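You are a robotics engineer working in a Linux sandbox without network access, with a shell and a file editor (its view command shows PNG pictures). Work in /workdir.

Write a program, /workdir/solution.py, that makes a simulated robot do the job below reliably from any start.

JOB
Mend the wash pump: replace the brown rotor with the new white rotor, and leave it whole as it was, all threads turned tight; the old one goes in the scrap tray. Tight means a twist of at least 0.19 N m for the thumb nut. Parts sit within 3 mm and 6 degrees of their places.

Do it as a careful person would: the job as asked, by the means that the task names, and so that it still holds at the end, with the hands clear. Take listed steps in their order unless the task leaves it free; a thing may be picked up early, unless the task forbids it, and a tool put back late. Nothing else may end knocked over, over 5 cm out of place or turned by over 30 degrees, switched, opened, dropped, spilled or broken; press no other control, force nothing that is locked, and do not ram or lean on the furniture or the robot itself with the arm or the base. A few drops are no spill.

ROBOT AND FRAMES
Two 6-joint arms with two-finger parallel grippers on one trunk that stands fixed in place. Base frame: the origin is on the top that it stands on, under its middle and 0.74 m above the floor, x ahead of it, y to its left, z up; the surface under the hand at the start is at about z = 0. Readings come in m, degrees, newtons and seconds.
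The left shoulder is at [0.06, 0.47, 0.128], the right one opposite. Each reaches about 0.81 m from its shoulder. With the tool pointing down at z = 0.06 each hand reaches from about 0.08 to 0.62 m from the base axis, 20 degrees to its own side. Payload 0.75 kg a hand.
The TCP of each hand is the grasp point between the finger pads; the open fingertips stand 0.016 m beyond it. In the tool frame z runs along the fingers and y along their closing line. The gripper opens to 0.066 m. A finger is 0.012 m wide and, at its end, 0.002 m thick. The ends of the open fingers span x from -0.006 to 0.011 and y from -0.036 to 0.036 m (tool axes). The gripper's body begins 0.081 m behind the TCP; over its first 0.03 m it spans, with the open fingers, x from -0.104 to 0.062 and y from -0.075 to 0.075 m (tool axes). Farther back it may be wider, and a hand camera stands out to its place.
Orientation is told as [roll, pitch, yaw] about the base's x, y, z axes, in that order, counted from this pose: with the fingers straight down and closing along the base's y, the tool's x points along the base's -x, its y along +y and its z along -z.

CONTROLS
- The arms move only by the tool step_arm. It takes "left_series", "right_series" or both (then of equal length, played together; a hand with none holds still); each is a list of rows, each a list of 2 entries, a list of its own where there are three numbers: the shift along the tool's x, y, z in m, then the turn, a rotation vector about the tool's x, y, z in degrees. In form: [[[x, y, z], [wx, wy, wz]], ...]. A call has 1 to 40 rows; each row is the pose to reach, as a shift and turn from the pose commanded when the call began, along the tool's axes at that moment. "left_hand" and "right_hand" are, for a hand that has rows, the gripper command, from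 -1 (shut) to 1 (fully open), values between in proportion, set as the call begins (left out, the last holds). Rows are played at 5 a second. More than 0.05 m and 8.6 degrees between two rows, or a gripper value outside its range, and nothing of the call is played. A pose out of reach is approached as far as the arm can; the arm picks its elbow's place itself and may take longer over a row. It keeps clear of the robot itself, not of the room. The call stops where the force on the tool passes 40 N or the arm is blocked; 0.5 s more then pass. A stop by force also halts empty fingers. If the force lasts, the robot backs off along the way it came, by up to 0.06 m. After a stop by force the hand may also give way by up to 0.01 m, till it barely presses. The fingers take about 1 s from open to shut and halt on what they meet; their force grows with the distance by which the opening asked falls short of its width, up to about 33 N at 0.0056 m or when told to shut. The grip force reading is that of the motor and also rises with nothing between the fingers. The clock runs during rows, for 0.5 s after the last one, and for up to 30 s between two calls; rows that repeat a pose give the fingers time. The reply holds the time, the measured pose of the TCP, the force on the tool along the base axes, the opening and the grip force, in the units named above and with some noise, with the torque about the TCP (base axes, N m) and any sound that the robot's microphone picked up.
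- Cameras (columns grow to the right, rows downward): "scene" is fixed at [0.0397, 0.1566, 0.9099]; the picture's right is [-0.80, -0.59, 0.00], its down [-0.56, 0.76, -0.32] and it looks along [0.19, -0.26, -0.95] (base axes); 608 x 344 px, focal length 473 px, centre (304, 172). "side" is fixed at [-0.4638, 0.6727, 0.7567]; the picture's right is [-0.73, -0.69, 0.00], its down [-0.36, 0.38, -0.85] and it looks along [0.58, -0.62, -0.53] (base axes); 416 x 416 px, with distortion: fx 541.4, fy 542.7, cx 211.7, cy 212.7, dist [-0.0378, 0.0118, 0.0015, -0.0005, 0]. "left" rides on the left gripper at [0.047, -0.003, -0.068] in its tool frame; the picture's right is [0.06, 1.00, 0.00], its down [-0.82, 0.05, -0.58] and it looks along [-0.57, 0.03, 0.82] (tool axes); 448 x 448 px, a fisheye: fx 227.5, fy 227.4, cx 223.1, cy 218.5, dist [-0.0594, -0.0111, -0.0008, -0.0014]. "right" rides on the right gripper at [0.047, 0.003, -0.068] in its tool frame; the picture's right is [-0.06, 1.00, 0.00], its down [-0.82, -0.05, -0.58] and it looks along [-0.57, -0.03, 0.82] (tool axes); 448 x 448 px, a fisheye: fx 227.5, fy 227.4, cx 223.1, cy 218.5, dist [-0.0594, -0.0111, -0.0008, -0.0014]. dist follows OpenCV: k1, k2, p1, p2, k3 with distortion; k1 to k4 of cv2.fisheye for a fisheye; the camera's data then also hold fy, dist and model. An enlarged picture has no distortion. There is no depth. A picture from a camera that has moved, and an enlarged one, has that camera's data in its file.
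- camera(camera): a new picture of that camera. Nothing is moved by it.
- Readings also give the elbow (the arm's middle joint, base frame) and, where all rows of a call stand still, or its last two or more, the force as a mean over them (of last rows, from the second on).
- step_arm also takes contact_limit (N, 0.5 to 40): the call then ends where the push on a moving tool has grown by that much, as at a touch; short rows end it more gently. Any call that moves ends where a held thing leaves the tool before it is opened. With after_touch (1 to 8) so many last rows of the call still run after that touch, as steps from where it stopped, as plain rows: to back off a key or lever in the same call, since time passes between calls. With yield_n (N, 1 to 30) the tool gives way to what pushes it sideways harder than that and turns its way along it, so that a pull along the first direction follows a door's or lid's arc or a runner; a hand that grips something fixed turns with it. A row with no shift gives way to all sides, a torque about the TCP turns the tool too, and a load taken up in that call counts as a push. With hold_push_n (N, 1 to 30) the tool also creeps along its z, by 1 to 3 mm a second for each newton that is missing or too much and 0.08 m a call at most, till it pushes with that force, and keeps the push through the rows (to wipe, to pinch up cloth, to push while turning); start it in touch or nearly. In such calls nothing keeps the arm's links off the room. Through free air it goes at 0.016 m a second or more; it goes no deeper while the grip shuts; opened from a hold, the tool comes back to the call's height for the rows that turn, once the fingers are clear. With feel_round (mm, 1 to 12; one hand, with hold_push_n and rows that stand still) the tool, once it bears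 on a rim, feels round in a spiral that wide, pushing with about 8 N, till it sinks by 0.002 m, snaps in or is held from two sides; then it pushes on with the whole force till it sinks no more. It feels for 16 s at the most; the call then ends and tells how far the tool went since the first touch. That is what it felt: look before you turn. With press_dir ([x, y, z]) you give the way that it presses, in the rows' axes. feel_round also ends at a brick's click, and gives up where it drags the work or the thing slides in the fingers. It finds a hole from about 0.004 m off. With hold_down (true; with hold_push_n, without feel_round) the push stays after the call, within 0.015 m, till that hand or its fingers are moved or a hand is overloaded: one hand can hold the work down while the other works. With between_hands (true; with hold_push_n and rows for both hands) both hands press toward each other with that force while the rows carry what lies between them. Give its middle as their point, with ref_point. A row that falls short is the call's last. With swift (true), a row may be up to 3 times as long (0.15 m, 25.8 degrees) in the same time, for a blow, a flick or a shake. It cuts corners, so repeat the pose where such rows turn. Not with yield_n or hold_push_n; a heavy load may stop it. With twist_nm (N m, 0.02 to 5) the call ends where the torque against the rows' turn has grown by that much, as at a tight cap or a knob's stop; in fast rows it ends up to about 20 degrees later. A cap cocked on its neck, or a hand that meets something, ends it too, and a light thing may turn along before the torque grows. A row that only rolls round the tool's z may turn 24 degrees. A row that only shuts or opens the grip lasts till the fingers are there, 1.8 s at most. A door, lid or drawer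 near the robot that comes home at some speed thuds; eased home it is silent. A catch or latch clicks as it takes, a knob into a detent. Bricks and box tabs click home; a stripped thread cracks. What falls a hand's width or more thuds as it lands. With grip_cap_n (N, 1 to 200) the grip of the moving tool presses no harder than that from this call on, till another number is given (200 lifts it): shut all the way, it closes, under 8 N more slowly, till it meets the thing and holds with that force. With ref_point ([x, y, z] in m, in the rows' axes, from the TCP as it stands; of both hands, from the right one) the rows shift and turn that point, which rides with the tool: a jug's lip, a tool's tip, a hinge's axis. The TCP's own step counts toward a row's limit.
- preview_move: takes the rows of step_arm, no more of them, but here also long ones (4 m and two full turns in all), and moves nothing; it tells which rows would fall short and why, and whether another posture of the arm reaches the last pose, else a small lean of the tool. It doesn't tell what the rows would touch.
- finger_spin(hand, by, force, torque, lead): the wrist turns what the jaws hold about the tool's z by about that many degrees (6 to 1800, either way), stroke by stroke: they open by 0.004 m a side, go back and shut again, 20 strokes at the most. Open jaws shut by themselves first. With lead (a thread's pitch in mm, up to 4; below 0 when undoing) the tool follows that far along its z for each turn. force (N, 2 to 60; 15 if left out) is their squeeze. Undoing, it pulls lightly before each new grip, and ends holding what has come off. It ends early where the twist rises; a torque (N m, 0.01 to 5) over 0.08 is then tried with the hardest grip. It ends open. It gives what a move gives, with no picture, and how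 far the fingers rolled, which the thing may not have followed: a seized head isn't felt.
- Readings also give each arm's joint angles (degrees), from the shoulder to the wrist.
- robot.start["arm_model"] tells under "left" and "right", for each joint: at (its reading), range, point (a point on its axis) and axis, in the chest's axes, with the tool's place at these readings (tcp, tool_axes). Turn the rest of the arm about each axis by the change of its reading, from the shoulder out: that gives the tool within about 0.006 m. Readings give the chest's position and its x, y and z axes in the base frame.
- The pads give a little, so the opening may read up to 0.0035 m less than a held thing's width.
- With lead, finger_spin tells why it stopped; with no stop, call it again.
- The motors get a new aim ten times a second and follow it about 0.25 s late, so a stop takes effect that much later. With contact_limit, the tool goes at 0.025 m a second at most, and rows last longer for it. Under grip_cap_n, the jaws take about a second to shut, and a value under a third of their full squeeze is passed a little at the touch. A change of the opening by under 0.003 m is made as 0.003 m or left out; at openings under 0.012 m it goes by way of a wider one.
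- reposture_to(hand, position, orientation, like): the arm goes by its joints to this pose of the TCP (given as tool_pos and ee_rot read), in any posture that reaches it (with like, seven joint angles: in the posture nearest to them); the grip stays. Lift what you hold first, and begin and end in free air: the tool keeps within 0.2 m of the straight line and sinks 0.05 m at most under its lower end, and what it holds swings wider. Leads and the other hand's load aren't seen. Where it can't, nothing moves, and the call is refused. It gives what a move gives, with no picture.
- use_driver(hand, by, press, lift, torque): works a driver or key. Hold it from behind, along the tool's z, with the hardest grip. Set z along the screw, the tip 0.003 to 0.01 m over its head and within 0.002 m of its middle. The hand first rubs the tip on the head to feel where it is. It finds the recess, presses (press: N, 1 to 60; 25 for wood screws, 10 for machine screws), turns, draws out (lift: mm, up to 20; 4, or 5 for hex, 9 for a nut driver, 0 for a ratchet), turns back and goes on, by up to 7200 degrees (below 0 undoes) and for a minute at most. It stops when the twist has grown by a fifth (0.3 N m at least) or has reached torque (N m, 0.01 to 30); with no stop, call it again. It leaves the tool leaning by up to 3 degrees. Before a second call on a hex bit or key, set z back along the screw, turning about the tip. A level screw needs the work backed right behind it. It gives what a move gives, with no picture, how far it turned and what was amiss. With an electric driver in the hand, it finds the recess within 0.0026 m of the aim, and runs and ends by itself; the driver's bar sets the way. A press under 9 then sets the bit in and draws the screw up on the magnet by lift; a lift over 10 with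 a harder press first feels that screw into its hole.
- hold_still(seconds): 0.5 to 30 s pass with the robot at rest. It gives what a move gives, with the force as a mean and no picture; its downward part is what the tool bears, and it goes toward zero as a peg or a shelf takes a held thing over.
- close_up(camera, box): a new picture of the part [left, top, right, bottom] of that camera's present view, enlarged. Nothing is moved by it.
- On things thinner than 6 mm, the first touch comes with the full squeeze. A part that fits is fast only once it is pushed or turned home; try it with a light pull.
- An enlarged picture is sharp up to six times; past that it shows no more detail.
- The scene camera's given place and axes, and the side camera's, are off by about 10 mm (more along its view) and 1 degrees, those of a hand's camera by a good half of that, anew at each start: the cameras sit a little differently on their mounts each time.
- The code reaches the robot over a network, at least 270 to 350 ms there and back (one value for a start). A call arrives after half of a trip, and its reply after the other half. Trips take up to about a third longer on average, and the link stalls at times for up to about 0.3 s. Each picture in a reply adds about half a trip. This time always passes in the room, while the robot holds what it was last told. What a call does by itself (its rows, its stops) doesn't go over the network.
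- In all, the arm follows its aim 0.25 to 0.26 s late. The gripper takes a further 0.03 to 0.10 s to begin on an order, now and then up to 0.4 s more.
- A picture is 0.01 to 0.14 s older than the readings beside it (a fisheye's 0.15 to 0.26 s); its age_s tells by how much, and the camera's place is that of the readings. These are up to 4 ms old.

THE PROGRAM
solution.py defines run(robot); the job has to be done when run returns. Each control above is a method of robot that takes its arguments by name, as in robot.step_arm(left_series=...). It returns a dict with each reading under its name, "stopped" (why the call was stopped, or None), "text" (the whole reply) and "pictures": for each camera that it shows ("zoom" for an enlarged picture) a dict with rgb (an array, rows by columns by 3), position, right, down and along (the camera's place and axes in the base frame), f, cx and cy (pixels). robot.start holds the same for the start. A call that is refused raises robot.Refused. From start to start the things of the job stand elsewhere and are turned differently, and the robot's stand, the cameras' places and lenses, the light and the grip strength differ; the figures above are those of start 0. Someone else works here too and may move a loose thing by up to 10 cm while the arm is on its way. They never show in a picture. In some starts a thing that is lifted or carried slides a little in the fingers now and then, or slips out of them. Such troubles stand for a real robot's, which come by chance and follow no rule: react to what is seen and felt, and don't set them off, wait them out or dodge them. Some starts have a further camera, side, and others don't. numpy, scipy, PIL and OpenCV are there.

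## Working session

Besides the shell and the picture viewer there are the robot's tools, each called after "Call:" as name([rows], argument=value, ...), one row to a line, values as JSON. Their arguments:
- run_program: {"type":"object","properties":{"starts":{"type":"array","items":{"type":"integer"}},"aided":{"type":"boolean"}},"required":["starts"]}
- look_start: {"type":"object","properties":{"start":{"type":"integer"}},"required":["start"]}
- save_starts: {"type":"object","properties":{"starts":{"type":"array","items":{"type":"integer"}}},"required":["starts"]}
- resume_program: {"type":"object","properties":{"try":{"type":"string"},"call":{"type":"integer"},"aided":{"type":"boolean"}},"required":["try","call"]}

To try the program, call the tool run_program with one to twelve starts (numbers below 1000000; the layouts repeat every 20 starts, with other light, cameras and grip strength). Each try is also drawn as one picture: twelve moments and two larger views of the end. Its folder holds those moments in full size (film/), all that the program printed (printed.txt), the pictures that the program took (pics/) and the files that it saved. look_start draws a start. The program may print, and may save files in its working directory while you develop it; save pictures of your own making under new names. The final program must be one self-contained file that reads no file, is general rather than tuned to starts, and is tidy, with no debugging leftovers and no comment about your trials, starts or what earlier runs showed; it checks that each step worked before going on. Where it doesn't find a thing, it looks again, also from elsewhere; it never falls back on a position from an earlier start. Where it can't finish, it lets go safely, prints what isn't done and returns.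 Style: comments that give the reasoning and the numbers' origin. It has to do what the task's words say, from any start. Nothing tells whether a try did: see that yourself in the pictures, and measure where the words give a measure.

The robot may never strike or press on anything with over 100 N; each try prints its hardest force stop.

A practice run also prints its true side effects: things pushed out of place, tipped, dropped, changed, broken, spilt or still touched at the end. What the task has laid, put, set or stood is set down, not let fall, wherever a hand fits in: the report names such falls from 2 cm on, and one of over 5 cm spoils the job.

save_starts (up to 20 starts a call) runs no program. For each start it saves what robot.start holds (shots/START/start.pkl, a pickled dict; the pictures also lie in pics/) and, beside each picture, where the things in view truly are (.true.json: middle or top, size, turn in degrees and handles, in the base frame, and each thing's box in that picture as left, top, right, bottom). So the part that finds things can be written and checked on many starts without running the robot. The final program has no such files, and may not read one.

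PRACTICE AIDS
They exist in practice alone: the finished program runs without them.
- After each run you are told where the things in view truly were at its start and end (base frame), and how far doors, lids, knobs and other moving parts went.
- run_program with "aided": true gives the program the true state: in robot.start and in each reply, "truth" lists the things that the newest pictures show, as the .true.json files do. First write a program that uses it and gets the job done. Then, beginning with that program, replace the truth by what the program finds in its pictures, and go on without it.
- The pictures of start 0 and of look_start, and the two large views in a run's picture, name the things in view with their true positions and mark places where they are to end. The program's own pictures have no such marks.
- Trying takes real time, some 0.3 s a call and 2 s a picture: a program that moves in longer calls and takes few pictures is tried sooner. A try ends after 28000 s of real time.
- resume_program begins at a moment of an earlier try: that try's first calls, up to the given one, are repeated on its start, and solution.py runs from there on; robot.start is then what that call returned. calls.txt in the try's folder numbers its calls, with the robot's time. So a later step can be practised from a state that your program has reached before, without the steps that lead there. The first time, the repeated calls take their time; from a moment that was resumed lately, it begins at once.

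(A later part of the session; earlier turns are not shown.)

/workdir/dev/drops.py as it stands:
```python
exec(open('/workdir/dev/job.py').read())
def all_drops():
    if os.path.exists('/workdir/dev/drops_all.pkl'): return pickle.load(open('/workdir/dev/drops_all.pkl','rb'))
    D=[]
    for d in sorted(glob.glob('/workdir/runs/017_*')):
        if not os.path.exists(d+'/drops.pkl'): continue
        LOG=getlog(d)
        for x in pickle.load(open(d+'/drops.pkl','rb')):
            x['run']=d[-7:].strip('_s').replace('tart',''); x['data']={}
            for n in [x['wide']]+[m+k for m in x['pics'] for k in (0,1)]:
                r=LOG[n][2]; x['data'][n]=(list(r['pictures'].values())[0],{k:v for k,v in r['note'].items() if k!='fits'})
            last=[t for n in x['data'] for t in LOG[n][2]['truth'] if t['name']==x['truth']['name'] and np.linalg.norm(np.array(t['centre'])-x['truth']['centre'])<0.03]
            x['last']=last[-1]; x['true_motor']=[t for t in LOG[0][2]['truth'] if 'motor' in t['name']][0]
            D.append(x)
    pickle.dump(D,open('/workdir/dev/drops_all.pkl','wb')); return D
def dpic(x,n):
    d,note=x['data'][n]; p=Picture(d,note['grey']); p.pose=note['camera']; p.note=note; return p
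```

```bash
cd /workdir && grep -h "identify .* \[" runs/01[789]*/notes.txt runs/020*/notes.txt | cut -c1-200 | head -120; cat dev/tools.py; cat dev/t11.py | head -40
```

```text
#25 identify white rotor [290.46 136.38  37.46] | t0 y-0 z-1 1.00/0.97 c0.93/0.79 200
#286 identify white rotor [168.47  42.03  67.3 ] | t179 y-180 z105 0.50/0.32 c0.83/0.45 -115
#303 identify white rotor [159.19  47.47 101.05] | t0 y0 z63 0.41/0.13 c0.77/0.46 -180
#319 identify white rotor [167.33  45.3   70.84] | t179 y-180 z109 0.42/0.28 c0.59/0.36 -202
#340 identify white rotor [192.72  17.82   8.68] | t66 y-13 z-7 0.51/0.14 c0.36/0.99 -128
#355 identify white rotor [196.04  14.56   9.34] | t76 y125 z0 0.66/0.06 c0.45/0.85 -147
#386 identify white rotor [167.91  40.51  66.28] | t179 y175 z104 0.50/0.29 c0.89/0.41 -131
#445 identify white rotor [169.95  -1.46  15.69] | t67 y108 z1 0.81/0.16 c0.27/0.50 -144
#487 identify white rotor [165.48  42.07  68.3 ] | t180 y178 z106 0.43/0.33 c0.77/0.48 -149
#523 identify white rotor [177.63  -1.17  21.52] | t68 y-94 z7 0.91/0.21 c0.50/0.51 -77 | t0 y0 z-2 0.80/0.50 c0.33/0.12 -23 | t74 y141 z4 0.50/0.13 c0.39/0.40 -125 | t72 y109 z9 0.58/0.05 c0.38/0.45 
#533 identify white rotor [167.41  41.58  67.77] | t0 y4 z30 0.43/0.22 c0.78/0.35 -125
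#541 identify white rotor [167.3   39.75  69.95] | t179 y180 z108 0.60/0.32 c0.97/0.44 -79
#554 identify white rotor [170.61  38.46  18.52] | t102 y23 z26 0.75/0.00 c0.47/0.05 1 | t73 y-141 z12 0.52/0.00 c0.40/0.17 -11 | t86 y146 z6 0.47/0.00 c0.38/0.00 -27 | t87 y38 z7 0.61/0.29 c0.25/0.62
#570 identify white rotor [166.93  45.37  70.12] | t179 y180 z108 0.44/0.32 c0.60/0.43 -169
#603 identify white rotor [150.55   3.78  83.19] | t3 y-0 z45 0.43/0.20 c0.48/0.35 -201
#612 identify white rotor [194.48  16.86  12.32] | t76 y125 z3 0.68/0.08 c0.42/0.92 -133
#26 identify white rotor [164.24 -98.21  38.72] | t0 y-0 z1 0.99/0.85 c0.83/0.75 157
#111 identify first thumb nut [229.3   85.95 109.98] | t0 y-7 z102 0.75/0.89 c0.97/0.98 133
#232 identify second thumb nut [162.73 -71.56   7.86] | t7 y-180 z-0 0.80/0.97 c0.83/0.98 132 | t172 y180 z17 0.55/0.69 c1.00/0.98 63 | t85 y164 z12 0.51/0.46 c0.97/0.93 -9 | t87 y-165 z11 0.45/0.33 c
#349 identify white rotor [137.59  19.57  15.94] | t77 y172 z7 0.81/0.78 c0.89/0.73 140
#384 identify white rotor [228.73  34.44  67.66] | t1 y-3 z30 0.44/0.22 c0.83/0.34 -123
#393 identify white rotor [228.34  33.42  68.91] | t179 y-180 z107 0.66/0.27 c0.85/0.39 -99
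#407 identify white rotor [221.95  41.84 101.33] | t0 y0 z63 0.43/0.14 c0.82/0.64 -141 | t180 y180 z106 0.40/0.37 c0.81/0.58 -122
#423 identify white rotor [228.35  38.48  68.59] | t179 y180 z107 0.43/0.08 c0.64/0.25 -274
#454 identify white rotor [209.69  38.39  24.04] | t73 y-126 z13 0.75/0.00 c0.26/0.25 -6
#460 identify white rotor [226.41  28.04   3.25] | t89 y-115 z3 0.43/0.11 c0.44/0.34 -83
#483 identify white rotor [228.76  34.7   67.83] | t0 y4 z30 0.40/0.22 c0.41/0.23 -205
#492 identify white rotor [235.01  27.7    4.58] | t88 y151 z3 0.51/0.18 c0.41/0.54 -76 | t73 y32 z12 0.47/0.10 c0.39/0.56 -115
#562 identify white rotor [228.69  34.94  82.19] | t0 y0 z44 0.41/0.24 c0.42/0.39 -191
#571 identify white rotor [229.08  34.34  67.59] | t179 y175 z106 0.51/0.33 c0.96/0.33 -129
#596 identify white rotor [228.21  38.04  68.66] | t179 y180 z107 0.45/0.08 c0.58/0.27 -266
#625 identify white rotor [197.2   57.05   6.76] | t179 y-180 z45 0.40/0.08 c0.42/0.72 -201
#631 identify white rotor [229.77  34.36  68.01] | t177 y180 z106 0.63/0.27 c0.86/0.44 -71
#33 identify white rotor [ 80.6  200.23  38.4 ] | t1 y-0 z0 1.00/0.96 c0.82/0.81 192 | t36 y-150 z4 0.48/0.32 c0.81/0.75 -77
#27 identify white rotor [80.68 51.5  38.5 ] | t0 y-0 z1 0.98/0.79 c0.88/0.66 147 | t44 y-63 z5 0.45/0.17 c0.80/0.29 -262
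#98 identify first thumb nut [172.64 179.92   8.67] | t0 y0 z1 0.99/0.91 c1.00/1.00 179 | t152 y30 z17 0.48/0.38 c1.00/0.92 -42 | t180 y180 z18 0.48/0.60 c1.00/1.00 20 | t153 y-149 z17 0.45/0.59 c1.00
#189 identify housing [205.63  72.36  77.53] | t1 y0 z58 0.70/0.95 c0.88/0.97 259
#248 identify diffuser ring [205.84  72.09  70.52] | t1 y0 z58 1.00/0.98 c1.00/0.97 259
#367 identify white rotor [80.09 52.4  38.4 ] | t0 y-0 z0 0.99/0.85 c0.83/0.75 179
#24 identify white rotor [395.7  199.75  37.94] | t0 y0 z-0 1.00/0.95 c0.89/0.81 194 | t22 y-89 z-1 0.73/0.76 c0.82/0.83 70
#206 identify diffuser ring [277.36  69.76  70.52] | t0 y-5 z58 0.99/0.99 c0.97/0.94 299
#25 identify white rotor [316.74 -32.34  38.21] | t0 y-0 z0 0.99/0.94 c0.91/0.76 185
#114 identify first thumb nut [183.89 141.07   9.01] | t0 y-0 z1 0.93/0.99 c0.97/1.00 194 | t171 y-180 z19 0.69/0.56 c1.00/1.00 66 | t150 y0 z19 0.46/0.43 c1.00/0.99 -22 | t140 y-53 z24 0.43/0.52 c0.9
#178 identify second thumb nut [205.1  -17.35 110.  ] | t0 y-9 z102 0.79/0.95 c0.94/0.95 151
#229 identify second thumb nut [204.47 -27.11 103.51] | t1 y-5 z96 0.67/0.90 c0.95/0.92 115
#518 identify housing [ 76.42 213.3   19.59] | t0 y1 z-0 0.70/0.85 c0.94/0.98 294 | t0 y-179 z-0 0.63/0.73 c0.85/0.88 170 | t158 y179 z50 0.45/0.35 c0.89/0.69 -131 | t94 y-19 z42 0.44/0.22 c0.77/0.61 
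#25 identify white rotor [160.29  52.08  38.42] | t0 y-0 z0 0.99/0.96 c0.92/0.85 201 | t33 y-148 z4 0.50/0.34 c0.89/0.84 -50
#171 identify housing [261.43 132.1   77.76] | t1 y1 z58 0.93/0.81 c0.88/0.89 291
#348 identify diffuser ring [168.73 271.71  12.65] | t0 y0 z0 0.94/0.99 c1.00/1.00 293 | t180 y-180 z25 0.66/0.70 c1.00/1.00 127
#458 identify first thumb nut [230.71 291.2    8.39] | t0 y0 z0 0.70/0.99 c0.84/1.00 135 | t173 y-60 z18 0.52/0.70 c1.00/1.00 58 | t102 y-65 z12 0.42/0.53 c0.97/1.00 -6 | t97 y-87 z13 0.41/0.42 c0.97/
#25 identify white rotor [ 289.74 -127.85   37.54] | t0 y0 z-0 0.99/0.94 c0.89/0.76 184
#298 identify brown rotor [  -3.67 -200.11   17.5 ] | t77 y-157 z9 0.83/0.53 c0.68/0.59 44
#440 identify housing [ 99.34 268.84  36.25] | t141 y-34 z52 0.95/0.92 c0.93/0.99 380 | t24 y-34 z29 0.44/0.50 c0.67/0.83 -105
#472 identify housing [245.65 198.9   20.24] | t2 y127 z0 0.74/0.79 c0.94/0.96 282 | t1 y-53 z0 0.67/0.82 c0.87/0.91 227 | t33 y120 z11 0.45/0.40 c0.88/0.81 -100
#547 identify first thumb nut [194.25  94.8    9.11] | t0 y0 z1 0.95/1.00 c0.99/0.98 185 | t166 y-180 z15 0.52/0.62 c1.00/1.00 34 | t152 y0 z17 0.47/0.42 c0.99/0.94 -32 | t88 y30 z10 0.45/0.53 c1.00/0
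#594 identify first thumb nut [241.98  80.04   6.21] | t179 y-180 z14 0.88/0.88 c1.00/1.00 218 | t0 y4 z-3 0.62/0.95 c0.84/0.86 92 | t34 y119 z1 0.47/0.92 c0.94/0.82 60 | t35 y174 z-3 0.46/0.66 c0.93/
#620 identify first thumb nut [243.94  81.06   6.14] | t179 y-180 z14 0.86/0.89 c1.00/1.00 230 | t0 y3 z-2 0.66/0.72 c0.84/0.84 62 | t33 y119 z-0 0.51/0.59 c0.93/0.92 11 | t87 y-30 z9 0.49/0.36 c0.97/
#654 identify first thumb nut [120.26  22.92  24.45] | t91 y89 z25 0.52/0.48 c0.45/0.26 -140 | t91 y-91 z16 0.46/0.54 c0.54/0.53 -64
#663 identify first thumb nut [118.98 -24.28  15.91] | t92 y90 z16 0.52/0.57 c0.62/0.60 -17
#668 identify first thumb nut [192.23 148.46  15.57] | t86 y-56 z15 0.80/0.99 c0.65/0.76 123 | t180 y180 z15 0.46/0.44 c0.67/0.67 -100
#704 identify first thumb nut [228.95 156.66   8.82] | t0 y0 z1 0.99/0.77 c1.00/0.84 152 | t170 y-180 z19 0.67/0.61 c1.00/1.00 72
#26 identify white rotor [420.38 114.95  37.27] | t0 y-0 z-1 1.00/0.98 c0.92/0.77 205 | t34 y-149 z2 0.50/0.32 c0.87/0.67 -78
#101 identify first thumb nut [257.63 224.42  13.34] | t90 y-177 z13 0.96/0.98 c1.00/0.92 194 | t136 y11 z19 0.76/0.64 c1.00/0.94 80 | t42 y0 z6 0.57/0.44 c0.90/0.81 -15 | t90 y45 z12 0.58/0.60 c0.85/
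#308 identify brown rotor [ 31.63 148.25  15.04] | t77 y-125 z6 0.88/0.79 c0.98/0.98 185 | t122 y64 z30 0.42/0.32 c0.75/0.80 -105
#447 identify brown rotor [ 295.26 -495.15   39.26] | t1 y0 z1 0.92/0.90 c0.96/0.96 179
#674 identify brown rotor [ 313.82 -463.72   39.11] | t1 y0 z1 0.91/0.88 c0.96/0.97 173
#24 identify white rotor [155.23 116.94  38.71] | t0 y0 z1 0.99/0.95 c0.91/0.82 195
#153 identify second thumb nut [222.46  72.86  17.04] | t91 y91 z17 0.51/0.35 c0.60/0.30 -109
#181 identify second thumb nut [331.4  -78.95   7.64] | t0 y-0 z-0 0.78/0.90 c1.00/1.00 145 | t168 y0 z16 0.52/0.50 c1.00/1.00 4 | t102 y13 z9 0.45/0.28 c1.00/1.00 -58 | t106 y39 z10 0.41/0.25 c1.00/1
#246 identify diffuser ring [289.55  74.13  70.59] | t0 y2 z58 0.98/0.98 c1.00/0.94 296
#347 identify white rotor [187.84 105.58  39.01] | t0 y-0 z1 1.00/0.95 c0.91/0.82 196 | t33 y-120 z3 0.55/0.36 c0.86/0.87 -33
#399 identify diffuser ring [145.36 288.59  12.57] | t0 y-0 z0 0.95/1.00 c1.00/1.00 267 | t179 y-180 z25 0.60/0.71 c1.00/1.00 104
#66 identify white rotor [ -77.82 -146.57   35.81] | t9 y-0 z-2 0.96/0.86 c0.87/0.81 141
#25 identify white rotor [ 178.87 -107.81   39.3 ] | t0 y-0 z1 0.96/0.83 c0.86/0.73 147
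#106 identify first thumb nut [258.1  161.09 101.51] | t0 y8 z94 0.41/0.50 c0.97/1.00 -20
#114 identify first thumb nut [259.31 157.2   94.18] | t24 y-176 z87 0.70/0.77 c1.00/0.89 79 | t19 y0 z86 0.54/0.54 c1.00/0.95 11 | t86 y131 z95 0.43/0.34 c1.00/0.94 -46
#444 identify housing [109.33 244.18  19.09] | t1 y5 z-1 0.72/0.84 c1.00/0.99 307 | t29 y5 z27 0.40/0.32 c0.70/0.69 -192
#510 identify first thumb nut [234.29 248.66   6.72] | t9 y-60 z-1 0.70/0.93 c0.85/0.99 108 | t171 y-60 z17 0.52/0.62 c1.00/1.00 38
#26 identify white rotor [292.19 132.05  37.82] | t0 y0 z-0 1.00/0.96 c1.00/0.83 206 | t23 y145 z-0 0.72/0.95 c1.00/0.86 128 | t27 y-150 z4 0.56/0.33 c1.00/0.77 -47 | t51 y-172 z9 0.43/0.21 c0.83/0.65
#191 identify housing [169.84  33.25   7.82] | t1 y-41 z-12 0.54/0.38 c0.60/0.27 -186 | t0 y-143 z4 0.57/0.27 c0.43/0.27 -208 | t117 y-123 z60 0.41/0.41 c0.33/0.18 -196
#197 identify housing [193.07 235.02  34.39] | t136 y-136 z49 0.90/0.85 c1.00/1.00 341 | t44 y44 z26 0.81/0.59 c0.98/0.88 169 | t145 y-137 z65 0.40/0.30 c0.80/0.58 -206
#222 identify housing [208.68 244.53  36.51] | t142 y-116 z52 0.94/0.96 c0.99/1.00 401 | t35 y62 z25 0.65/0.78 c0.94/0.89 177 | t16 y57 z19 0.43/0.33 c0.91/0.84 -152 | t122 y60 z55 0.43/0.38 c0.76/0.9
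#248 identify housing [211.72 245.7   37.01] | t151 y-129 z54 0.91/0.96 c0.99/1.00 363 | t151 y51 z54 0.92/0.86 c0.98/0.88 302 | t29 y51 z27 0.84/0.72 c0.97/0.87 233 | t23 y-128 z20 0.56/0.67 c1.00/0.
#284 identify housing [ 39.92 133.32  20.16] | t0 y101 z0 0.89/0.81 c1.00/0.94 386 | t0 y-79 z0 0.84/0.74 c0.97/0.90 295 | t1 y-1 z1 0.44/0.38 c0.87/0.68 -173 | t1 y-178 z1 0.43/0.34 c0.82/0.57 -240
#346 identify brown rotor [170.93  41.03  73.87] | t1 y-1 z36 0.67/0.71 c0.82/0.89 63
#378 identify brown rotor [175.15 -88.24  15.14] | t77 y44 z6 0.85/0.79 c0.68/0.64 118 | t107 y-162 z23 0.53/0.24 c0.61/0.56 -173
#25 identify white rotor [ 153.52 -112.73   38.55] | t0 y-0 z1 1.00/0.88 c0.98/0.78 179 | t25 y-147 z-1 0.41/0.70 c0.98/0.84 13
#166 identify second thumb nut [220.8  -35.36 110.09] | t0 y-8 z102 0.76/0.96 c0.97/0.96 148
#330 identify white rotor [209.55  -0.75  27.18] | t58 y-68 z7 1.00/0.29 c0.79/0.66 -14 | t0 y0 z-3 0.53/0.47 c0.91/0.65 -10 | t90 y-33 z14 0.56/0.33 c0.77/0.83 -51 | t81 y170 z7 0.53/0.45 c0.83/0.11 
#338 identify white rotor [ 161.35 -122.09   39.04] | t1 y-0 z1 0.46/0.30 c0.29/0.15 -339
#348 identify white rotor [237.61  -1.52  34.97] | t31 y30 z3 0.87/0.30 c0.73/0.58 -20 | t89 y104 z7 0.48/0.12 c0.85/0.49 -123
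#356 identify white rotor [220.86  17.06  67.79] | t1 y-5 z30 0.43/0.27 c0.95/0.29 -129
#364 identify white rotor [217.26  24.58 105.26] | t10 y124 z68 0.60/0.29 c0.94/0.31 -140 | t18 y-64 z70 0.49/0.15 c0.95/0.32 -136 | t82 y170 z4 0.45/0.36 c0.91/0.49 -31 | t30 y-122 z75 0.48/0.11 c0.9
#372 identify white rotor [ 161.34 -121.93   39.17] | t1 y-0 z1 0.47/0.31 c0.30/0.15 -324
#381 identify white rotor [221.25 -21.36  19.16] | t67 y105 z4 0.55/0.33 c0.81/0.40 -71 | t65 y-104 z5 0.48/0.50 c0.75/0.64 -36
#411 identify white rotor [220.65  16.95  67.89] | t0 y2 z30 0.44/0.27 c0.79/0.42 -109
#419 identify white rotor [205.61  -0.65  28.03] | t54 y-85 z6 0.69/0.20 c0.84/0.61 -18 | t82 y170 z2 0.42/0.44 c0.91/0.33 -58 | t31 y-116 z76 0.47/0.00 c0.85/0.00 -16 | t0 y-1 z66 0.44/0.18 c0.90/0.1
#427 identify white rotor [ 161.   -122.03   38.96] | t1 y-0 z1 0.47/0.36 c0.29/0.13 -347
#459 identify white rotor [220.5   17.55  83.03] | t0 y4 z45 0.40/0.20 c0.41/0.48 -186
#467 identify white rotor [217.45  22.89 105.28] | t11 y125 z68 0.57/0.24 c0.92/0.35 -148 | t14 y-122 z68 0.55/0.16 c0.88/0.29 -134 | t90 y115 z11 0.45/0.81 c0.92/0.67 1
#488 identify white rotor [ 161.12 -121.99   39.05] | t1 y-0 z1 0.48/0.28 c0.29/0.13 -360
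#498 identify white rotor [236.8   12.84  38.92] | t0 y-0 z1 0.88/0.26 c0.79/0.32 -49
#509 identify white rotor [220.8   17.14  81.37] | t1 y-1 z43 0.42/0.31 c0.84/0.46 -115
#518 identify white rotor [222.57 -22.58  16.33] | t87 y101 z14 0.44/0.55 c0.95/0.58 -27
#526 identify white rotor [ 161.21 -122.15   38.69] | t1 y-0 z1 0.47/0.30 c0.40/0.16 -304
#536 identify white rotor [214.43  26.68 108.81] | t9 y-58 z71 0.72/0.13 c0.93/0.40 -99 | t16 y120 z70 0.55/0.17 c0.98/0.45 -136 | t31 y-150 z74 0.51/0.25 c0.89/0.47 -118 | t180 y-176 z108 0.45/0.34 c
#24 identify white rotor [ 92.59 195.79  38.16] | t1 y-0 z0 0.99/0.97 c0.93/0.96 212 | t37 y-149 z6 0.45/0.33 c0.95/0.77 -73
#100 identify first thumb nut [328.41 121.1    5.51] | t179 y-180 z14 0.86/0.70 c1.00/0.98 169 | t0 y4 z-2 0.63/0.80 c0.82/0.96 78 | t117 y117 z12 0.45/0.36 c0.98/0.98 -31 | t101 y79 z8 0.41/0.37 c0.9
#135 identify first thumb nut [192.99 232.29   6.29] | t179 y180 z14 0.83/0.71 c1.00/0.97 163 | t0 y4 z-2 0.64/0.76 c0.84/0.98 74 | t102 y-68 z8 0.49/0.47 c0.97/1.00 -11 | t98 y-118 z9 0.43/0.46 c0.97
#168 identify first thumb nut [231.85 267.86  13.39] | t91 y140 z14 0.76/0.95 c0.75/1.00 122 | t180 y-179 z11 0.42/0.38 c0.72/0.93 -95
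#197 identify first thumb nut [202.48 236.69   7.45] | t7 y-120 z-0 0.76/0.99 c0.86/0.98 125 | t84 y-136 z11 0.51/0.31 c0.98/0.97 -41 | t98 y-138 z12 0.46/0.43 c0.97/0.93 -25 | t34 y21 z0 0.41/0.97 c0
#328 identify diffuser ring [-27.23 346.64  20.02] | t89 y6 z20 0.58/0.80 c0.84/0.90 87 | t96 y-35 z21 0.54/0.92 c0.94/0.99 134
#361 identify diffuser ring [ 71.04 266.61  12.59] | t0 y12 z0 0.98/0.99 c1.00/1.00 306 | t180 y-169 z25 0.70/0.71 c1.00/1.00 145
#562 identify first thumb nut [289.22 187.63   7.63] | t8 y-0 z-0 0.90/0.87 c0.86/0.86 127 | t88 y31 z11 0.46/0.35 c0.98/0.98 -40 | t99 y3 z12 0.45/0.40 c0.98/0.97 -31 | t32 y-169 z0 0.45/0.51 c0.92/0
#26 identify white rotor [212.74 -12.3   38.63] | t0 y0 z1 0.98/0.84 c0.97/0.76 163
#287 identify white rotor [227.44  23.11  38.83] | t0 y-0 z1 0.98/0.94 c1.00/0.75 189
#310 identify white rotor [136.58  18.45  15.27] | t76 y-82 z6 0.82/0.50 c0.70/0.51 19 | t113 y86 z27 0.43/0.28 c0.63/0.55 -154
#343 identify white rotor [164.73 -64.66  39.22] | t0 y-0 z1 0.98/0.87 c0.96/0.75 168
#27 identify white rotor [  77.04 -115.19   40.56] | t1 y0 z3 0.99/0.86 c0.89/0.68 157 | t44 y0 z7 0.43/0.35 c0.74/0.58 -119
#294 identify brown rotor [ 174.59 -156.62   15.81] | t77 y1 z7 0.74/0.76 c0.82/0.81 108
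import json,glob,os,sys,pickle
for f in sorted(glob.glob('/workdir/src/*.py')): exec(compile(open(f).read(),f,'exec'))
np.set_printoptions(precision=2,suppress=True,linewidth=200)
def rundir(run): return glob.glob(f'/workdir/runs/{int(run):03d}_*')[0] if not str(run).startswith('/') else run
def raw(run,n):
    f=glob.glob(f'{rundir(run)}/pics/{n}*.png')[0][:-4]
    d=json.load(open(f+'.json')); d={k:(np.array(v) if isinstance(v,list) else v) for k,v in d.items()}
    d['rgb']=cv2.imread(f+'.png')[:,:,::-1].copy(); return d
def load(run,n,cam='left'): return Picture(raw(run,n),bench_grey(raw(run,'000_'+cam)['rgb']))
def draw(pic,fits=(),k=1,tag='',outl=()):
    im=np.clip(np.sqrt(np.maximum(pic.rgb,0))*170,0,255).astype(np.uint8)[:,:,::-1]; im=cv2.resize(im,None,fx=k,fy=k,interpolation=cv2.INTER_CUBIC)
    def dot(u,c): 
        if np.abs(u).max()<1e4: cv2.circle(im,tuple(np.rint(((u+0.5)*k-0.5)*16).astype(int)),14,c,-1,cv2.LINE_AA,4)
    for f in fits:
        if not hasattr(f,'rows'): continue
        for u,m in zip(pic.pixels(carry(f.view,f.rows[:,:3])),f.matched): dot(u,(0,255,0) if m else (0,0,255))
    for v,P in outl:
        for u in pic.pixels(carry(v,np.array(P)[:,:3])): dot(u,(255,255,0))
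    cv2.putText(im,str(tag),(3,14),0,0.5,(0,255,255),1); return im
def sheet(I,cols=4,out='/workdir/pics/m.png'):
    H=max(i.shape[0] for i in I); W=max(i.shape[1] for i in I)
    I=[np.pad(i,((0,H-i.shape[0]),(0,W-i.shape[1]),(0,0))) for i in I]
    while len(I)%cols: I.append(I[0]*0)
    cv2.imwrite(out,np.vstack([np.hstack(I[i:i+cols]) for i in range(0,len(I),cols)]))
def six(T): return np.r_[T[:3,3],turn_vector(T)]
def getlog(run): return pickle.load(open(rundir(run)+'/log.pkl','rb'))
def logpic(LOG,n,cam='left'):
    r=LOG[n][2]['pictures']; d=r.get('zoom') or r.get(cam) or list(r.values())[0]
    return Picture(d,bench_grey(LOG[0][2]['pictures'][cam]['rgb']))
def notepic(LOG,n):
    note=LOG[n][2]['note']; p=logpic(LOG,n,note['side']); p.camera=note['camera']; p.note=note; p.n=n; return p
def rect(p,c,z,half=36,k=11):
    g=np.arange(-half*k,half*k)/k; X,Y=np.meshgrid(g,g)
    P=np.stack([c[0]-Y,c[1]-X,0*X+z],-1); u=p.pixels(carry(inverse(p.camera),P.reshape(-1,3))).reshape(X.shape+(2,))
    im=np.clip(np.sqrt(np.maximum(p.sample(p.rgb,u),0))*170,0,255).astype(np.uint8)[:,:,::-1].copy()
    for r in range(5,half+1,5):
        for a in range(0,360,90):
            cv2.ellipse(im,(half*k,half*k),(r*k,r*k),0,a-4,a+4,(0,255,0),1)
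    cv2.putText(im,f'{p.n} z{z}',(3,14),0,0.5,(0,255,255),1); return im
from scipy.optimize import least_squares
def fitcirc(pics,c,r,z,inner,mix=0,step=0.05,solids=(),side=0,span=90,fixz=False,tag='',fixc=False):
    x=np.array([c[0],c[1],r,z],float); x0=x.copy()
    for spread in (6,4,2.5,1.5):
        obs=[]
        for p in pics:
            eye=p.camera[:3,3]-[x[0],x[1],0]
            rows=circle(np.array([0,0,x[3]]),x[2],inner,mix,step,90,None if not side else side*eye,span)
            rows=rows[~hidden(rows[:,:3],eye,solids)]
            if len(rows)<5: continue
            v=inverse(p.camera)@pose((x[0],x[1],0)); u,nn=in_picture(p,rows,v); ok=p.inside(u,4)
            if ok.sum()<5: continue
            g,f=nearest_edges(p,rows[ok],u[ok],nn[ok],spread)
            obs.append((p,unit(rows[ok][f][:,:3]*[1,1,0]),(u[ok]+g[:,None]*nn[ok])[f],nn[ok][f]))
        def res(y): return np.concatenate([((p.pixels(carry(inverse(p.camera),d*y[2]+[y[0],y[1],y[3]]))-t)*nn).sum(1) for p,d,t,nn in obs]+[[1000*fixz*(y[3]-z)],1000*fixc*(y[:2]-x0[:2])])
        s=least_squares(res,x,loss='cauchy',f_scale=max(0.7,spread/2)); x=s.x
    print(f'{tag:22s} c {x[:2]} r {x[2]:.2f} z {x[3]:.2f}  n {len(s.fun)} med {np.median(np.abs(s.fun)):.2f}'); return x
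exec(open('/workdir/dev/drops.py').read())
import time, itertools
from multiprocessing import Pool
cv2.setNumThreads(1)
D=all_drops()
def crew_for(x):
    c=Crew.__new__(Crew); c.plate,c.motor=Plate('plate',x['plate']),Motor('motor',x['motor'])
    parts={p.name:p for p in [Nut("first thumb nut"), Nut("second thumb nut"),Housing("housing"), Ring("diffuser ring"),Rotor("brown rotor", "tan"), Rotor("white rotor", "white","black")]}
    for n,p in parts.items(): p.pose=x['others'][n]
    part=parts[x['name']]; part.pose=None
    c.bench=Bench([c.plate,c.motor]+[p for p in parts.values() if p.pose is not None and p.pose[2,3]>30]); return c,part
def arm_of(p): return NS(mount=lambda:p.note['mount'],width=p.note['width'],held=None,tool=p.pose@inverse(p.note['mount']))
def dp(x,n): p=dpic(x,n); p.hand=(p.note['mount'],p.note['width']); return p
def one(i):
    x=D[i]; c,part=crew_for(x); t=time.process_time()
    true=1000*np.array(x['last']['centre'])+(x['plate'][:3,3]-(1000*np.array(x['true_motor']['centre'])+(14,0,0)))*(1,1,0)
    tops=c.bench.tops(); rank=[]
    for n in (x['wide'],x['pics'][0]):
        S=spots_like(dp(x,n),part,tops); d=[length((s-true)[:2]) for s in S]; k=[j for j in range(len(S)) if d[j]<40]; rank.append(f"{k[0] if k else '-'}/{len(S)}")
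    m=x['pics'][0]; z=dp(x,m+1); s=S[np.argmin(d)] if k else true
    G=likely_poses(z,part,s,np.array([0.]))
    G+=[g@pose((0,0,2*part.heart),turn([180,0,0])) for g in G[:2]] if part.heart<15 else []
    fits=[c.fit(arm_of(z),z,part,g,[4,4,4,8,8,8],15) for g in G]
    worth=lambda f:f.count*(2-1/max(f.share,0.01))
    order=sorted(range(len(fits)),key=lambda j:-worth(fits[j])); top=[]
    for j in order:
        f=fits[j]; f.j=j
        if all(np.abs(f.pose-g.pose)[:3,[0,2] if part.symmetry==360 else [2]].max()>0.3 for g in top): top.append(f)
    out=f"{i:2d} {x['name'][:14]:14s} t{x['last']['tilt']:3d} {time.process_time()-t:4.1f}s {rank} "+' | '.join(f"#{f.j} t{tilt_of(f.pose):3.0f} {f.share:.2f} {worth(f):3.0f}" for f in top[:3])+f"  d{carry(top[0].pose,(0,0,part.height/2))-true}"
    return out,[draw(z,top[:1],k=220/z.size[0],tag=i)]
if __name__=='__main__':
    ids=[int(a) for a in sys.argv[1:]] or range(len(D))
    R=Pool(2).map(one,ids,1)
    for o,_ in R: print(o)
    sheet([im for _,I in R for im in I],9)
```

```bash
cd /workdir && for s in 41 56 59; do echo "=== $s"; grep -v "stroke\|twist" runs/020_start$s/notes.txt | cut -c1-170 | tail -42; done
```

```text
=== 41
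#381 identify white rotor [221.25 -21.36  19.16] | t67 y105 z4 0.55/0.33 c0.81/0.40 -71 | t65 y-104 z5 0.48/0.50 c0.75/0.64 -36
#388 t=1016 identify right white rotor 
#394 t=1034 identify left white rotor 
the white rotor is nowhere to be seen; trying again
#404 t=1064 back_off left
#404 t=1064 search white rotor
#404 t=1064 identify left white rotor  
#411 identify white rotor [220.65  16.95  67.89] | t0 y2 z30 0.44/0.27 c0.79/0.42 -109
#414 t=1083 identify left white rotor 
#419 identify white rotor [205.61  -0.65  28.03] | t54 y-85 z6 0.69/0.20 c0.84/0.61 -18 | t82 y170 z2 0.42/0.44 c0.91/0.33 -58 | t31 y-116 z76 0.47/0.00 c0.85/0.00 -16 | 
#421 t=1106 identify right white rotor 
#427 identify white rotor [ 161.   -122.03   38.96] | t1 y-0 z1 0.47/0.36 c0.29/0.13 -347
#436 t=1145 identify right white rotor 
#442 t=1163 identify left white rotor 
the white rotor is nowhere to be seen; trying again
#452 t=1194 back_off left
#452 t=1194 search white rotor
#452 t=1194 identify left white rotor  
#459 identify white rotor [220.5   17.55  83.03] | t0 y4 z45 0.40/0.20 c0.41/0.48 -186
#462 t=1213 identify left white rotor 
#467 identify white rotor [217.45  22.89 105.28] | t11 y125 z68 0.57/0.24 c0.92/0.35 -148 | t14 y-122 z68 0.55/0.16 c0.88/0.29 -134 | t90 y115 z11 0.45/0.81 c0.92/0.67 1
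#472 t=1242 search white rotor
#477 t=1258 identify left white rotor 
#482 t=1272 identify right white rotor 
#488 identify white rotor [ 161.12 -121.99   39.05] | t1 y-0 z1 0.48/0.28 c0.29/0.13 -360
#491 t=1295 identify right white rotor 
#498 identify white rotor [236.8   12.84  38.92] | t0 y-0 z1 0.88/0.26 c0.79/0.32 -49
#503 t=1328 search white rotor
#503 t=1328 identify left white rotor  
#509 identify white rotor [220.8   17.14  81.37] | t1 y-1 z43 0.42/0.31 c0.84/0.46 -115
#512 t=1342 identify left white rotor 
#518 identify white rotor [222.57 -22.58  16.33] | t87 y101 z14 0.44/0.55 c0.95/0.58 -27
#520 t=1369 identify right white rotor 
#526 identify white rotor [ 161.21 -122.15   38.69] | t1 y-0 z1 0.47/0.30 c0.40/0.16 -304
#530 t=1394 identify left white rotor 
#536 identify white rotor [214.43  26.68 108.81] | t9 y-58 z71 0.72/0.13 c0.93/0.40 -99 | t16 y120 z70 0.55/0.17 c0.98/0.45 -136 | t31 y-150 z74 0.51/0.25 c0.89/0.47 -118
#538 t=1416 identify right white rotor 
#549 t=1447 identify right white rotor 
#555 t=1466 identify left white rotor 
Stopped, since the white rotor is nowhere to be seen. Not done: put in the white rotor, put in the diffuser ring, put in the housing, screw on the first thumb nut, screw 
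#565 t=1496 back_off left
real 1786 cpu 138
=== 56
#142 t=353 STEP 5 take off the second thumb nut
#185 t=489 lift left second thumb nut
#188 t=493 park left
#200 t=521 STEP 6 take off the housing
#215 t=563 lift left housing
#223 INJECT housing carry [142.52  68.99 189.29] 0.0
injected slip housingcarry; trying again
#223 t=578 back_off left
#224 t=581 search housing
#228 t=587 identify left housing 
#233 identify housing [139.19  84.15  67.9 ] | t120 y-17 z78 0.46/0.50 c0.92/0.88 -33 | t66 y-11 z87 0.47/0.72 c0.71/0.98 30
#237 t=614 plan_righting left housing
#248 t=653 lift left housing
#251 t=658 park left
#263 t=688 STEP 7 take off the diffuser ring
#280 t=738 lift left diffuser ring
#283 t=743 park left
#294 t=767 STEP 8 put the brown rotor in the scrap tray
#312 t=819 lift right brown rotor
#315 t=824 scrap right
#335 t=867 STEP 9 put in the white rotor
#339 check white rotor [-244.76 -148.13  -34.68   -0.47    0.38   -4.48]
#348 t=915 lift right white rotor
#353 INJECT white rotor top [ -74.23 -137.8    44.35] 0.0
injected slip white rotortop; trying again
#353 t=925 back_off right
#355 t=930 search white rotor
#360 t=940 identify right white rotor 
#365 identify white rotor [ -75.08 -137.64   36.02] | t0 y-2 z-2 0.97/0.87 c0.97/0.75 168
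#368 check white rotor [-243.68 -148.2   -34.2    -0.44    0.41   -7.16]
the right arm has no clear way; trying again
#369 t=956 back_off right
#375 check white rotor [-243.67 -148.3   -34.35   -0.48    0.32   -7.16]
the right arm has no clear way; trying again
#376 t=970 back_off right
#382 check white rotor [-243.7  -148.45  -34.34   -0.5     0.36   -7.16]
#389 t=1004 lift right white rotor
#391 t=1007 seat right
Stopped, since the right arm has no clear way. Not done: put in the white rotor, put in the diffuser ring, put in the housing, screw on the first thumb nut, screw on the 
#391 t=1007 back_off right
#392 t=1016 park right
real 1246 cpu 92
=== 59
injected slip first thumb nuttop; trying again
#99 t=243 back_off left
#101 t=249 search first thumb nut
#101 t=249 identify left first thumb nut  
#110 t=262 identify left first thumb nut 
#115 identify first thumb nut [211.21  84.01  16.29] | t92 y90 z17 0.52/0.37 c0.62/0.33 -104
#115 t=275 identify left first thumb nut 
#121 t=293 identify right first thumb nut 
#129 t=312 identify left first thumb nut 
#132 t=330 identify left first thumb nut 
#137 identify first thumb nut [208.5  123.04  21.66] | t72 y94 z19 0.57/0.55 c0.57/0.17 -150 | t99 y86 z22 0.54/0.62 c0.58/0.38 -51
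#139 t=353 search first thumb nut
#142 t=357 identify left first thumb nut 
#147 identify first thumb nut [208.49 122.98  21.42] | t72 y94 z19 0.59/0.55 c0.57/0.17 -147 | t99 y89 z21 0.51/0.62 c0.58/0.38 -55
#149 t=375 search first thumb nut
#152 t=379 identify left first thumb nut 
#157 identify first thumb nut [208.44 123.29  21.36] | t72 y93 z19 0.59/0.55 c0.56/0.16 -156 | t99 y89 z21 0.53/0.62 c0.58/0.38 -53
the first thumb nut cannot be made out; trying again
#159 t=398 back_off left
#160 t=401 search first thumb nut
#163 t=404 identify left first thumb nut 
#168 identify first thumb nut [208.3  123.05  21.32] | t72 y93 z19 0.57/0.55 c0.57/0.17 -152 | t99 y86 z22 0.54/0.62 c0.57/0.36 -54
#170 t=422 search first thumb nut
#173 t=425 identify left first thumb nut 
#178 identify first thumb nut [208.73 122.62  20.04] | t72 y94 z18 0.55/0.55 c0.58/0.17 -155 | t99 y86 z22 0.54/0.62 c0.59/0.38 -49
#180 t=444 search first thumb nut
#183 t=447 identify left first thumb nut 
#188 identify first thumb nut [208.67 123.08  21.05] | t72 y94 z19 0.58/0.55 c0.57/0.16 -156 | t99 y89 z21 0.53/0.62 c0.59/0.37 -53
the first thumb nut cannot be made out; trying again
#190 t=464 back_off left
#191 t=468 search first thumb nut
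#194 t=471 identify left first thumb nut 
#199 identify first thumb nut [210.12 122.62  19.6 ] | t99 y89 z21 0.55/0.62 c0.58/0.38 -49 | t72 y94 z17 0.55/0.55 c0.58/0.17 -154
#201 t=488 search first thumb nut
#204 t=492 identify left first thumb nut 
#209 identify first thumb nut [208.38 123.08  21.1 ] | t72 y94 z19 0.58/0.55 c0.57/0.16 -154 | t100 y86 z22 0.54/0.62 c0.59/0.39 -48
#211 t=510 search first thumb nut
#214 t=513 identify left first thumb nut 
#219 identify first thumb nut [208.32 123.21  21.22] | t72 y93 z19 0.57/0.55 c0.57/0.16 -158 | t99 y86 z21 0.54/0.62 c0.59/0.36 -53
Stopped, since the first thumb nut cannot be made out. Not done: take off the first thumb nut, take off the second thumb nut, take off the housing, take off the diffuser 
#221 t=531 back_off left
real 736 cpu 97
```

```bash
cd /workdir && grep -v "stroke\|twist" runs/020_start41/notes.txt | cut -c1-220 | sed -n '/STEP 9/,$p' | head -32; cat dev/vf.py; cat dev/lf.py; tail -30 runs/020_start41/printed.txt; ls runs/020_start41
```

```text
#300 t=784 STEP 9 put in the white rotor
#303 check white rotor [ -65.72 -129.53  -32.29    0.55   -0.14    1.01]
#311 t=820 lift right white rotor
#316 INJECT white rotor top [ 154.09 -114.33   45.46] 0.0
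injected slip white rotortop; trying again
#316 t=831 back_off right
#318 t=836 search white rotor
#324 t=851 identify left white rotor 
#330 identify white rotor [209.55  -0.75  27.18] | t58 y-68 z7 1.00/0.29 c0.79/0.66 -14 | t0 y0 z-3 0.53/0.47 c0.91/0.65 -10 | t90 y-33 z14 0.56/0.33 c0.77/0.83 -51 | t81 y170 z7 0.53/0.45 c0.83/0.11 -160
#332 t=875 identify right white rotor 
#338 identify white rotor [ 161.35 -122.09   39.04] | t1 y-0 z1 0.46/0.30 c0.29/0.15 -339
#342 t=900 identify left white rotor 
#348 identify white rotor [237.61  -1.52  34.97] | t31 y30 z3 0.87/0.30 c0.73/0.58 -20 | t89 y104 z7 0.48/0.12 c0.85/0.49 -123
#350 t=921 search white rotor
#350 t=921 identify left white rotor  
#356 identify white rotor [220.86  17.06  67.79] | t1 y-5 z30 0.43/0.27 c0.95/0.29 -129
#359 t=935 identify left white rotor 
#364 identify white rotor [217.26  24.58 105.26] | t10 y124 z68 0.60/0.29 c0.94/0.31 -140 | t18 y-64 z70 0.49/0.15 c0.95/0.32 -136 | t82 y170 z4 0.45/0.36 c0.91/0.49 -31 | t30 y-122 z75 0.48/0.11 c0.95/0.15 -246
#366 t=957 identify right white rotor 
#372 identify white rotor [ 161.34 -121.93   39.17] | t1 y-0 z1 0.47/0.31 c0.30/0.15 -324
#375 t=980 identify right white rotor 
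#381 identify white rotor [221.25 -21.36  19.16] | t67 y105 z4 0.55/0.33 c0.81/0.40 -71 | t65 y-104 z5 0.48/0.50 c0.75/0.64 -36
#388 t=1016 identify right white rotor 
#394 t=1034 identify left white rotor 
the white rotor is nowhere to be seen; trying again
#404 t=1064 back_off left
#404 t=1064 search white rotor
#404 t=1064 identify left white rotor  
#411 identify white rotor [220.65  16.95  67.89] | t0 y2 z30 0.44/0.27 c0.79/0.42 -109
#414 t=1083 identify left white rotor 
#419 identify white rotor [205.61  -0.65  28.03] | t54 y-85 z6 0.69/0.20 c0.84/0.61 -18 | t82 y170 z2 0.42/0.44 c0.91/0.33 -58 | t31 y-116 z76 0.47/0.00 c0.85/0.00 -16 | t0 y-1 z66 0.44/0.18 c0.90/0.14 -105
#421 t=1106 identify right white rotor 
# vf.py RUNDIR COLS SIZE n...  : pictures with their fits
exec(open('/workdir/dev/tools.py').read())
from types import SimpleNamespace as NS
LOG=getlog(sys.argv[1]); cols=int(sys.argv[2]); size=int(sys.argv[3]); I=[]
for n in sys.argv[4:]:
    n=int(n); note=LOG[n][2].get('note')
    p=logpic(LOG,n,note['side'] if note else 'scene'); fits=[NS(**f) for f in note['fits']] if note else []
    fits=sorted(fits,key=lambda f:-f.share)[:1]
    I.append(draw(p,fits,k=size/max(p.size),tag=f'{n} '+' '.join(f'{f.name[:12]} {f.share:.2f}' for f in fits)))
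sheet(I,cols)
# list fits
exec(open('/workdir/dev/tools.py').read())
LOG=getlog(sys.argv[1]); a,b=int(sys.argv[2]),int(sys.argv[3])
for n in range(a,min(b,len(LOG))):
    note=LOG[n][2].get('note')
    if note:
        for f in sorted(note['fits'],key=lambda f:-f['share'])[:1]:
            if len(sys.argv)>4 and sys.argv[4] not in f['name']: continue
            print(n,note['side'][0],f['name'][:16].ljust(16),'H' if f['held'] else ' ',f"{f['share']:.2f} {len(f['rows']):3d}",six(inverse(f['plate'])@f['pose']),'  d',gap(f['pose'],f['guess']))
injected slip second thumb nuttop; trying again
injected slip white rotortop; trying again
the white rotor is nowhere to be seen; trying again
the white rotor is nowhere to be seen; trying again
Stopped, since the white rotor is nowhere to be seen. Not done: put in the white rotor, put in the diffuser ring, put in the housing, screw on the first thumb nut, screw on the second thumb nut, check that the first thumb nut is tight, take the hands away.
real 1786 cpu 138
calls.txt
film
film.png
log.pkl
notes.txt
pics
printed.txt
snaps.pkl
solution.py
```

```bash
cd /workdir && python dev/vf.py /workdir/runs/020_start41 4 400 315 319 328 330 334 335 336 338 340 346 348 372 2>&1 | tail -3; sed -n 312,350p runs/020_start41/calls.txt | cut -c1-80
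```

```text
    p=logpic(LOG,n,note['side'] if note else 'scene'); fits=[NS(**f) for f in note['fits']] if note else []
  File "<string>", line 28, in logpic
IndexError: list index out of range
312 823.0 s step_arm
313 823.4 s close_up
314 826.1 s step_arm
315 828.0 s hold_still
316 830.7 s step_arm
317 833.2 s step_arm
318 836.0 s step_arm
319 838.5 s step_arm
320 841.5 s step_arm
321 841.9 s camera
322 843.4 s camera
323 849.7 s step_arm
324 850.8 s step_arm
325 856.0 s step_arm
326 857.2 s step_arm
327 857.7 s camera
328 858.5 s close_up
329 866.2 s step_arm
330 866.6 s close_up
331 872.6 s step_arm
332 874.7 s step_arm
333 879.8 s step_arm
334 881.5 s step_arm
335 881.9 s camera
336 882.7 s close_up
337 889.3 s step_arm
338 889.7 s close_up
339 895.2 s step_arm
340 897.7 s step_arm
341 898.0 s camera
342 900.2 s step_arm
343 905.3 s step_arm
344 906.6 s step_arm
345 907.2 s camera
346 907.9 s close_up
347 915.4 s step_arm
348 915.8 s close_up
349 921.1 s step_arm
350 921.5 s close_up
```

View /workdir/pics/m.png

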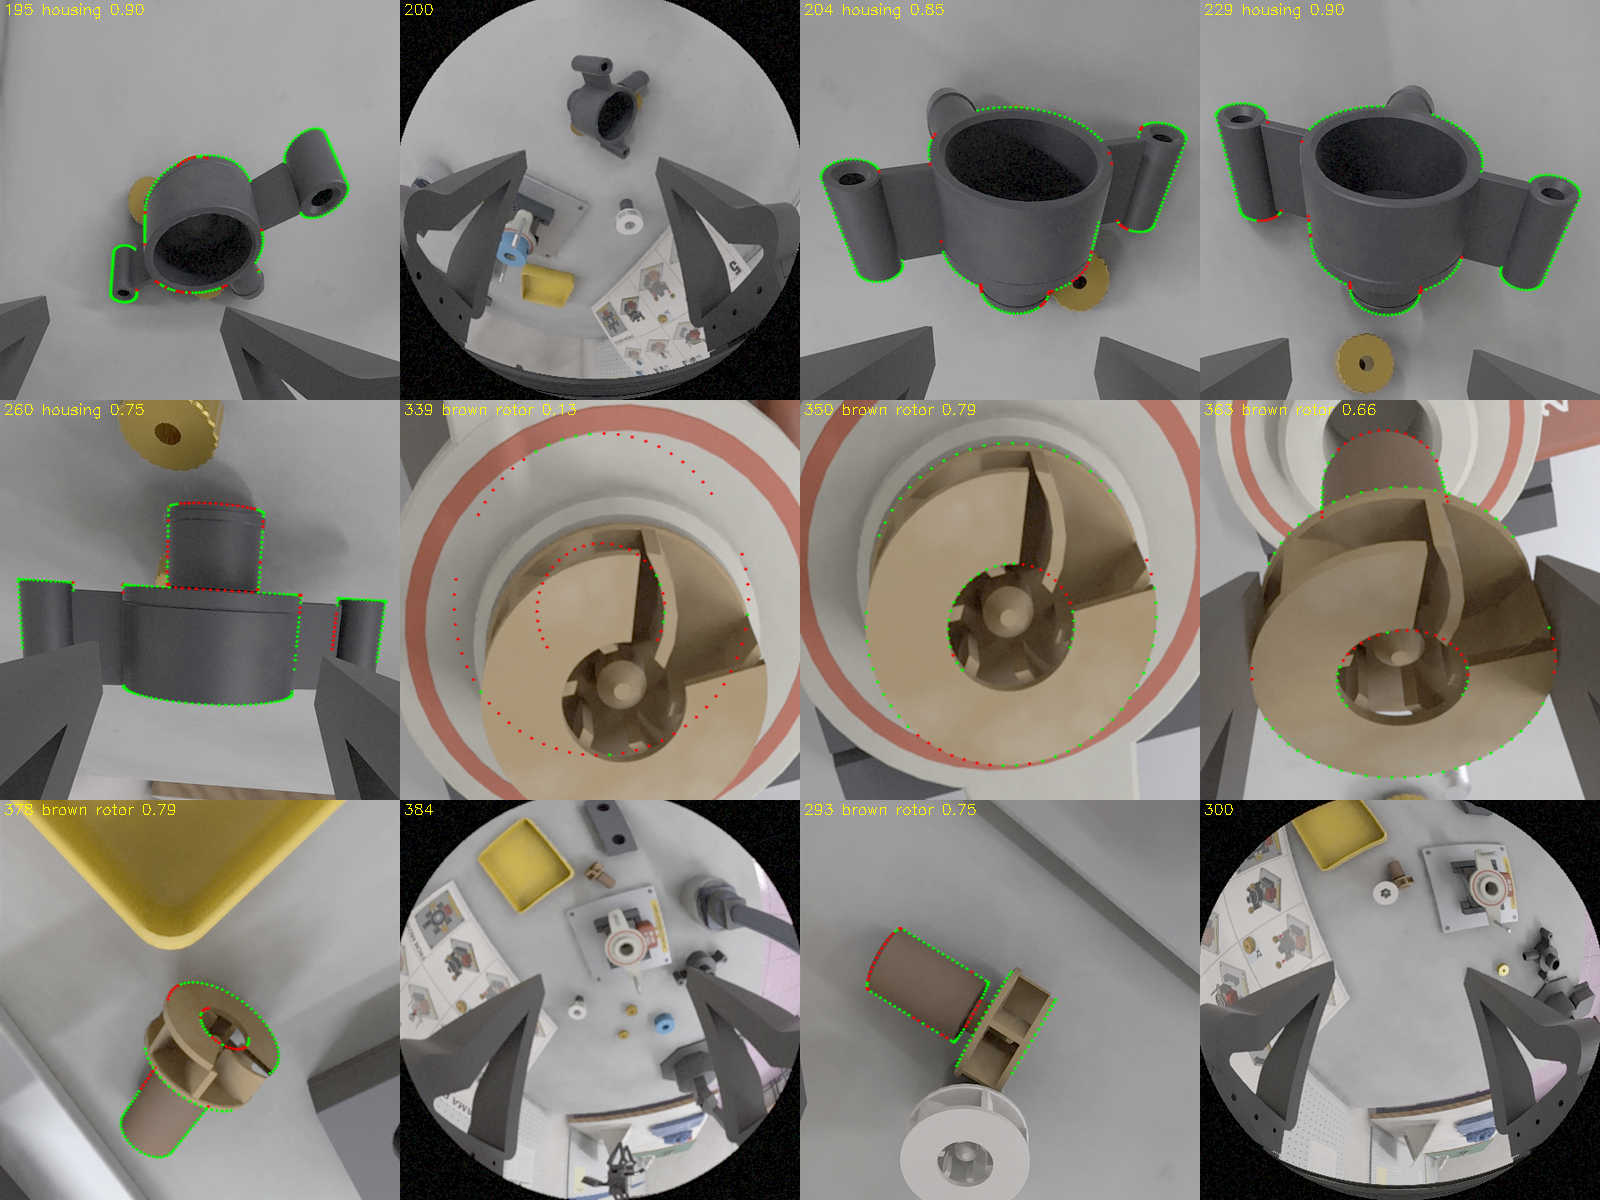

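```bash
cd /workdir && python dev/vf.py /workdir/runs/020_start41 4 400 313 321 327 328 330 335 336 338 341 345 346 348 2>&1 | tail -3
```

```text
(no output)
```

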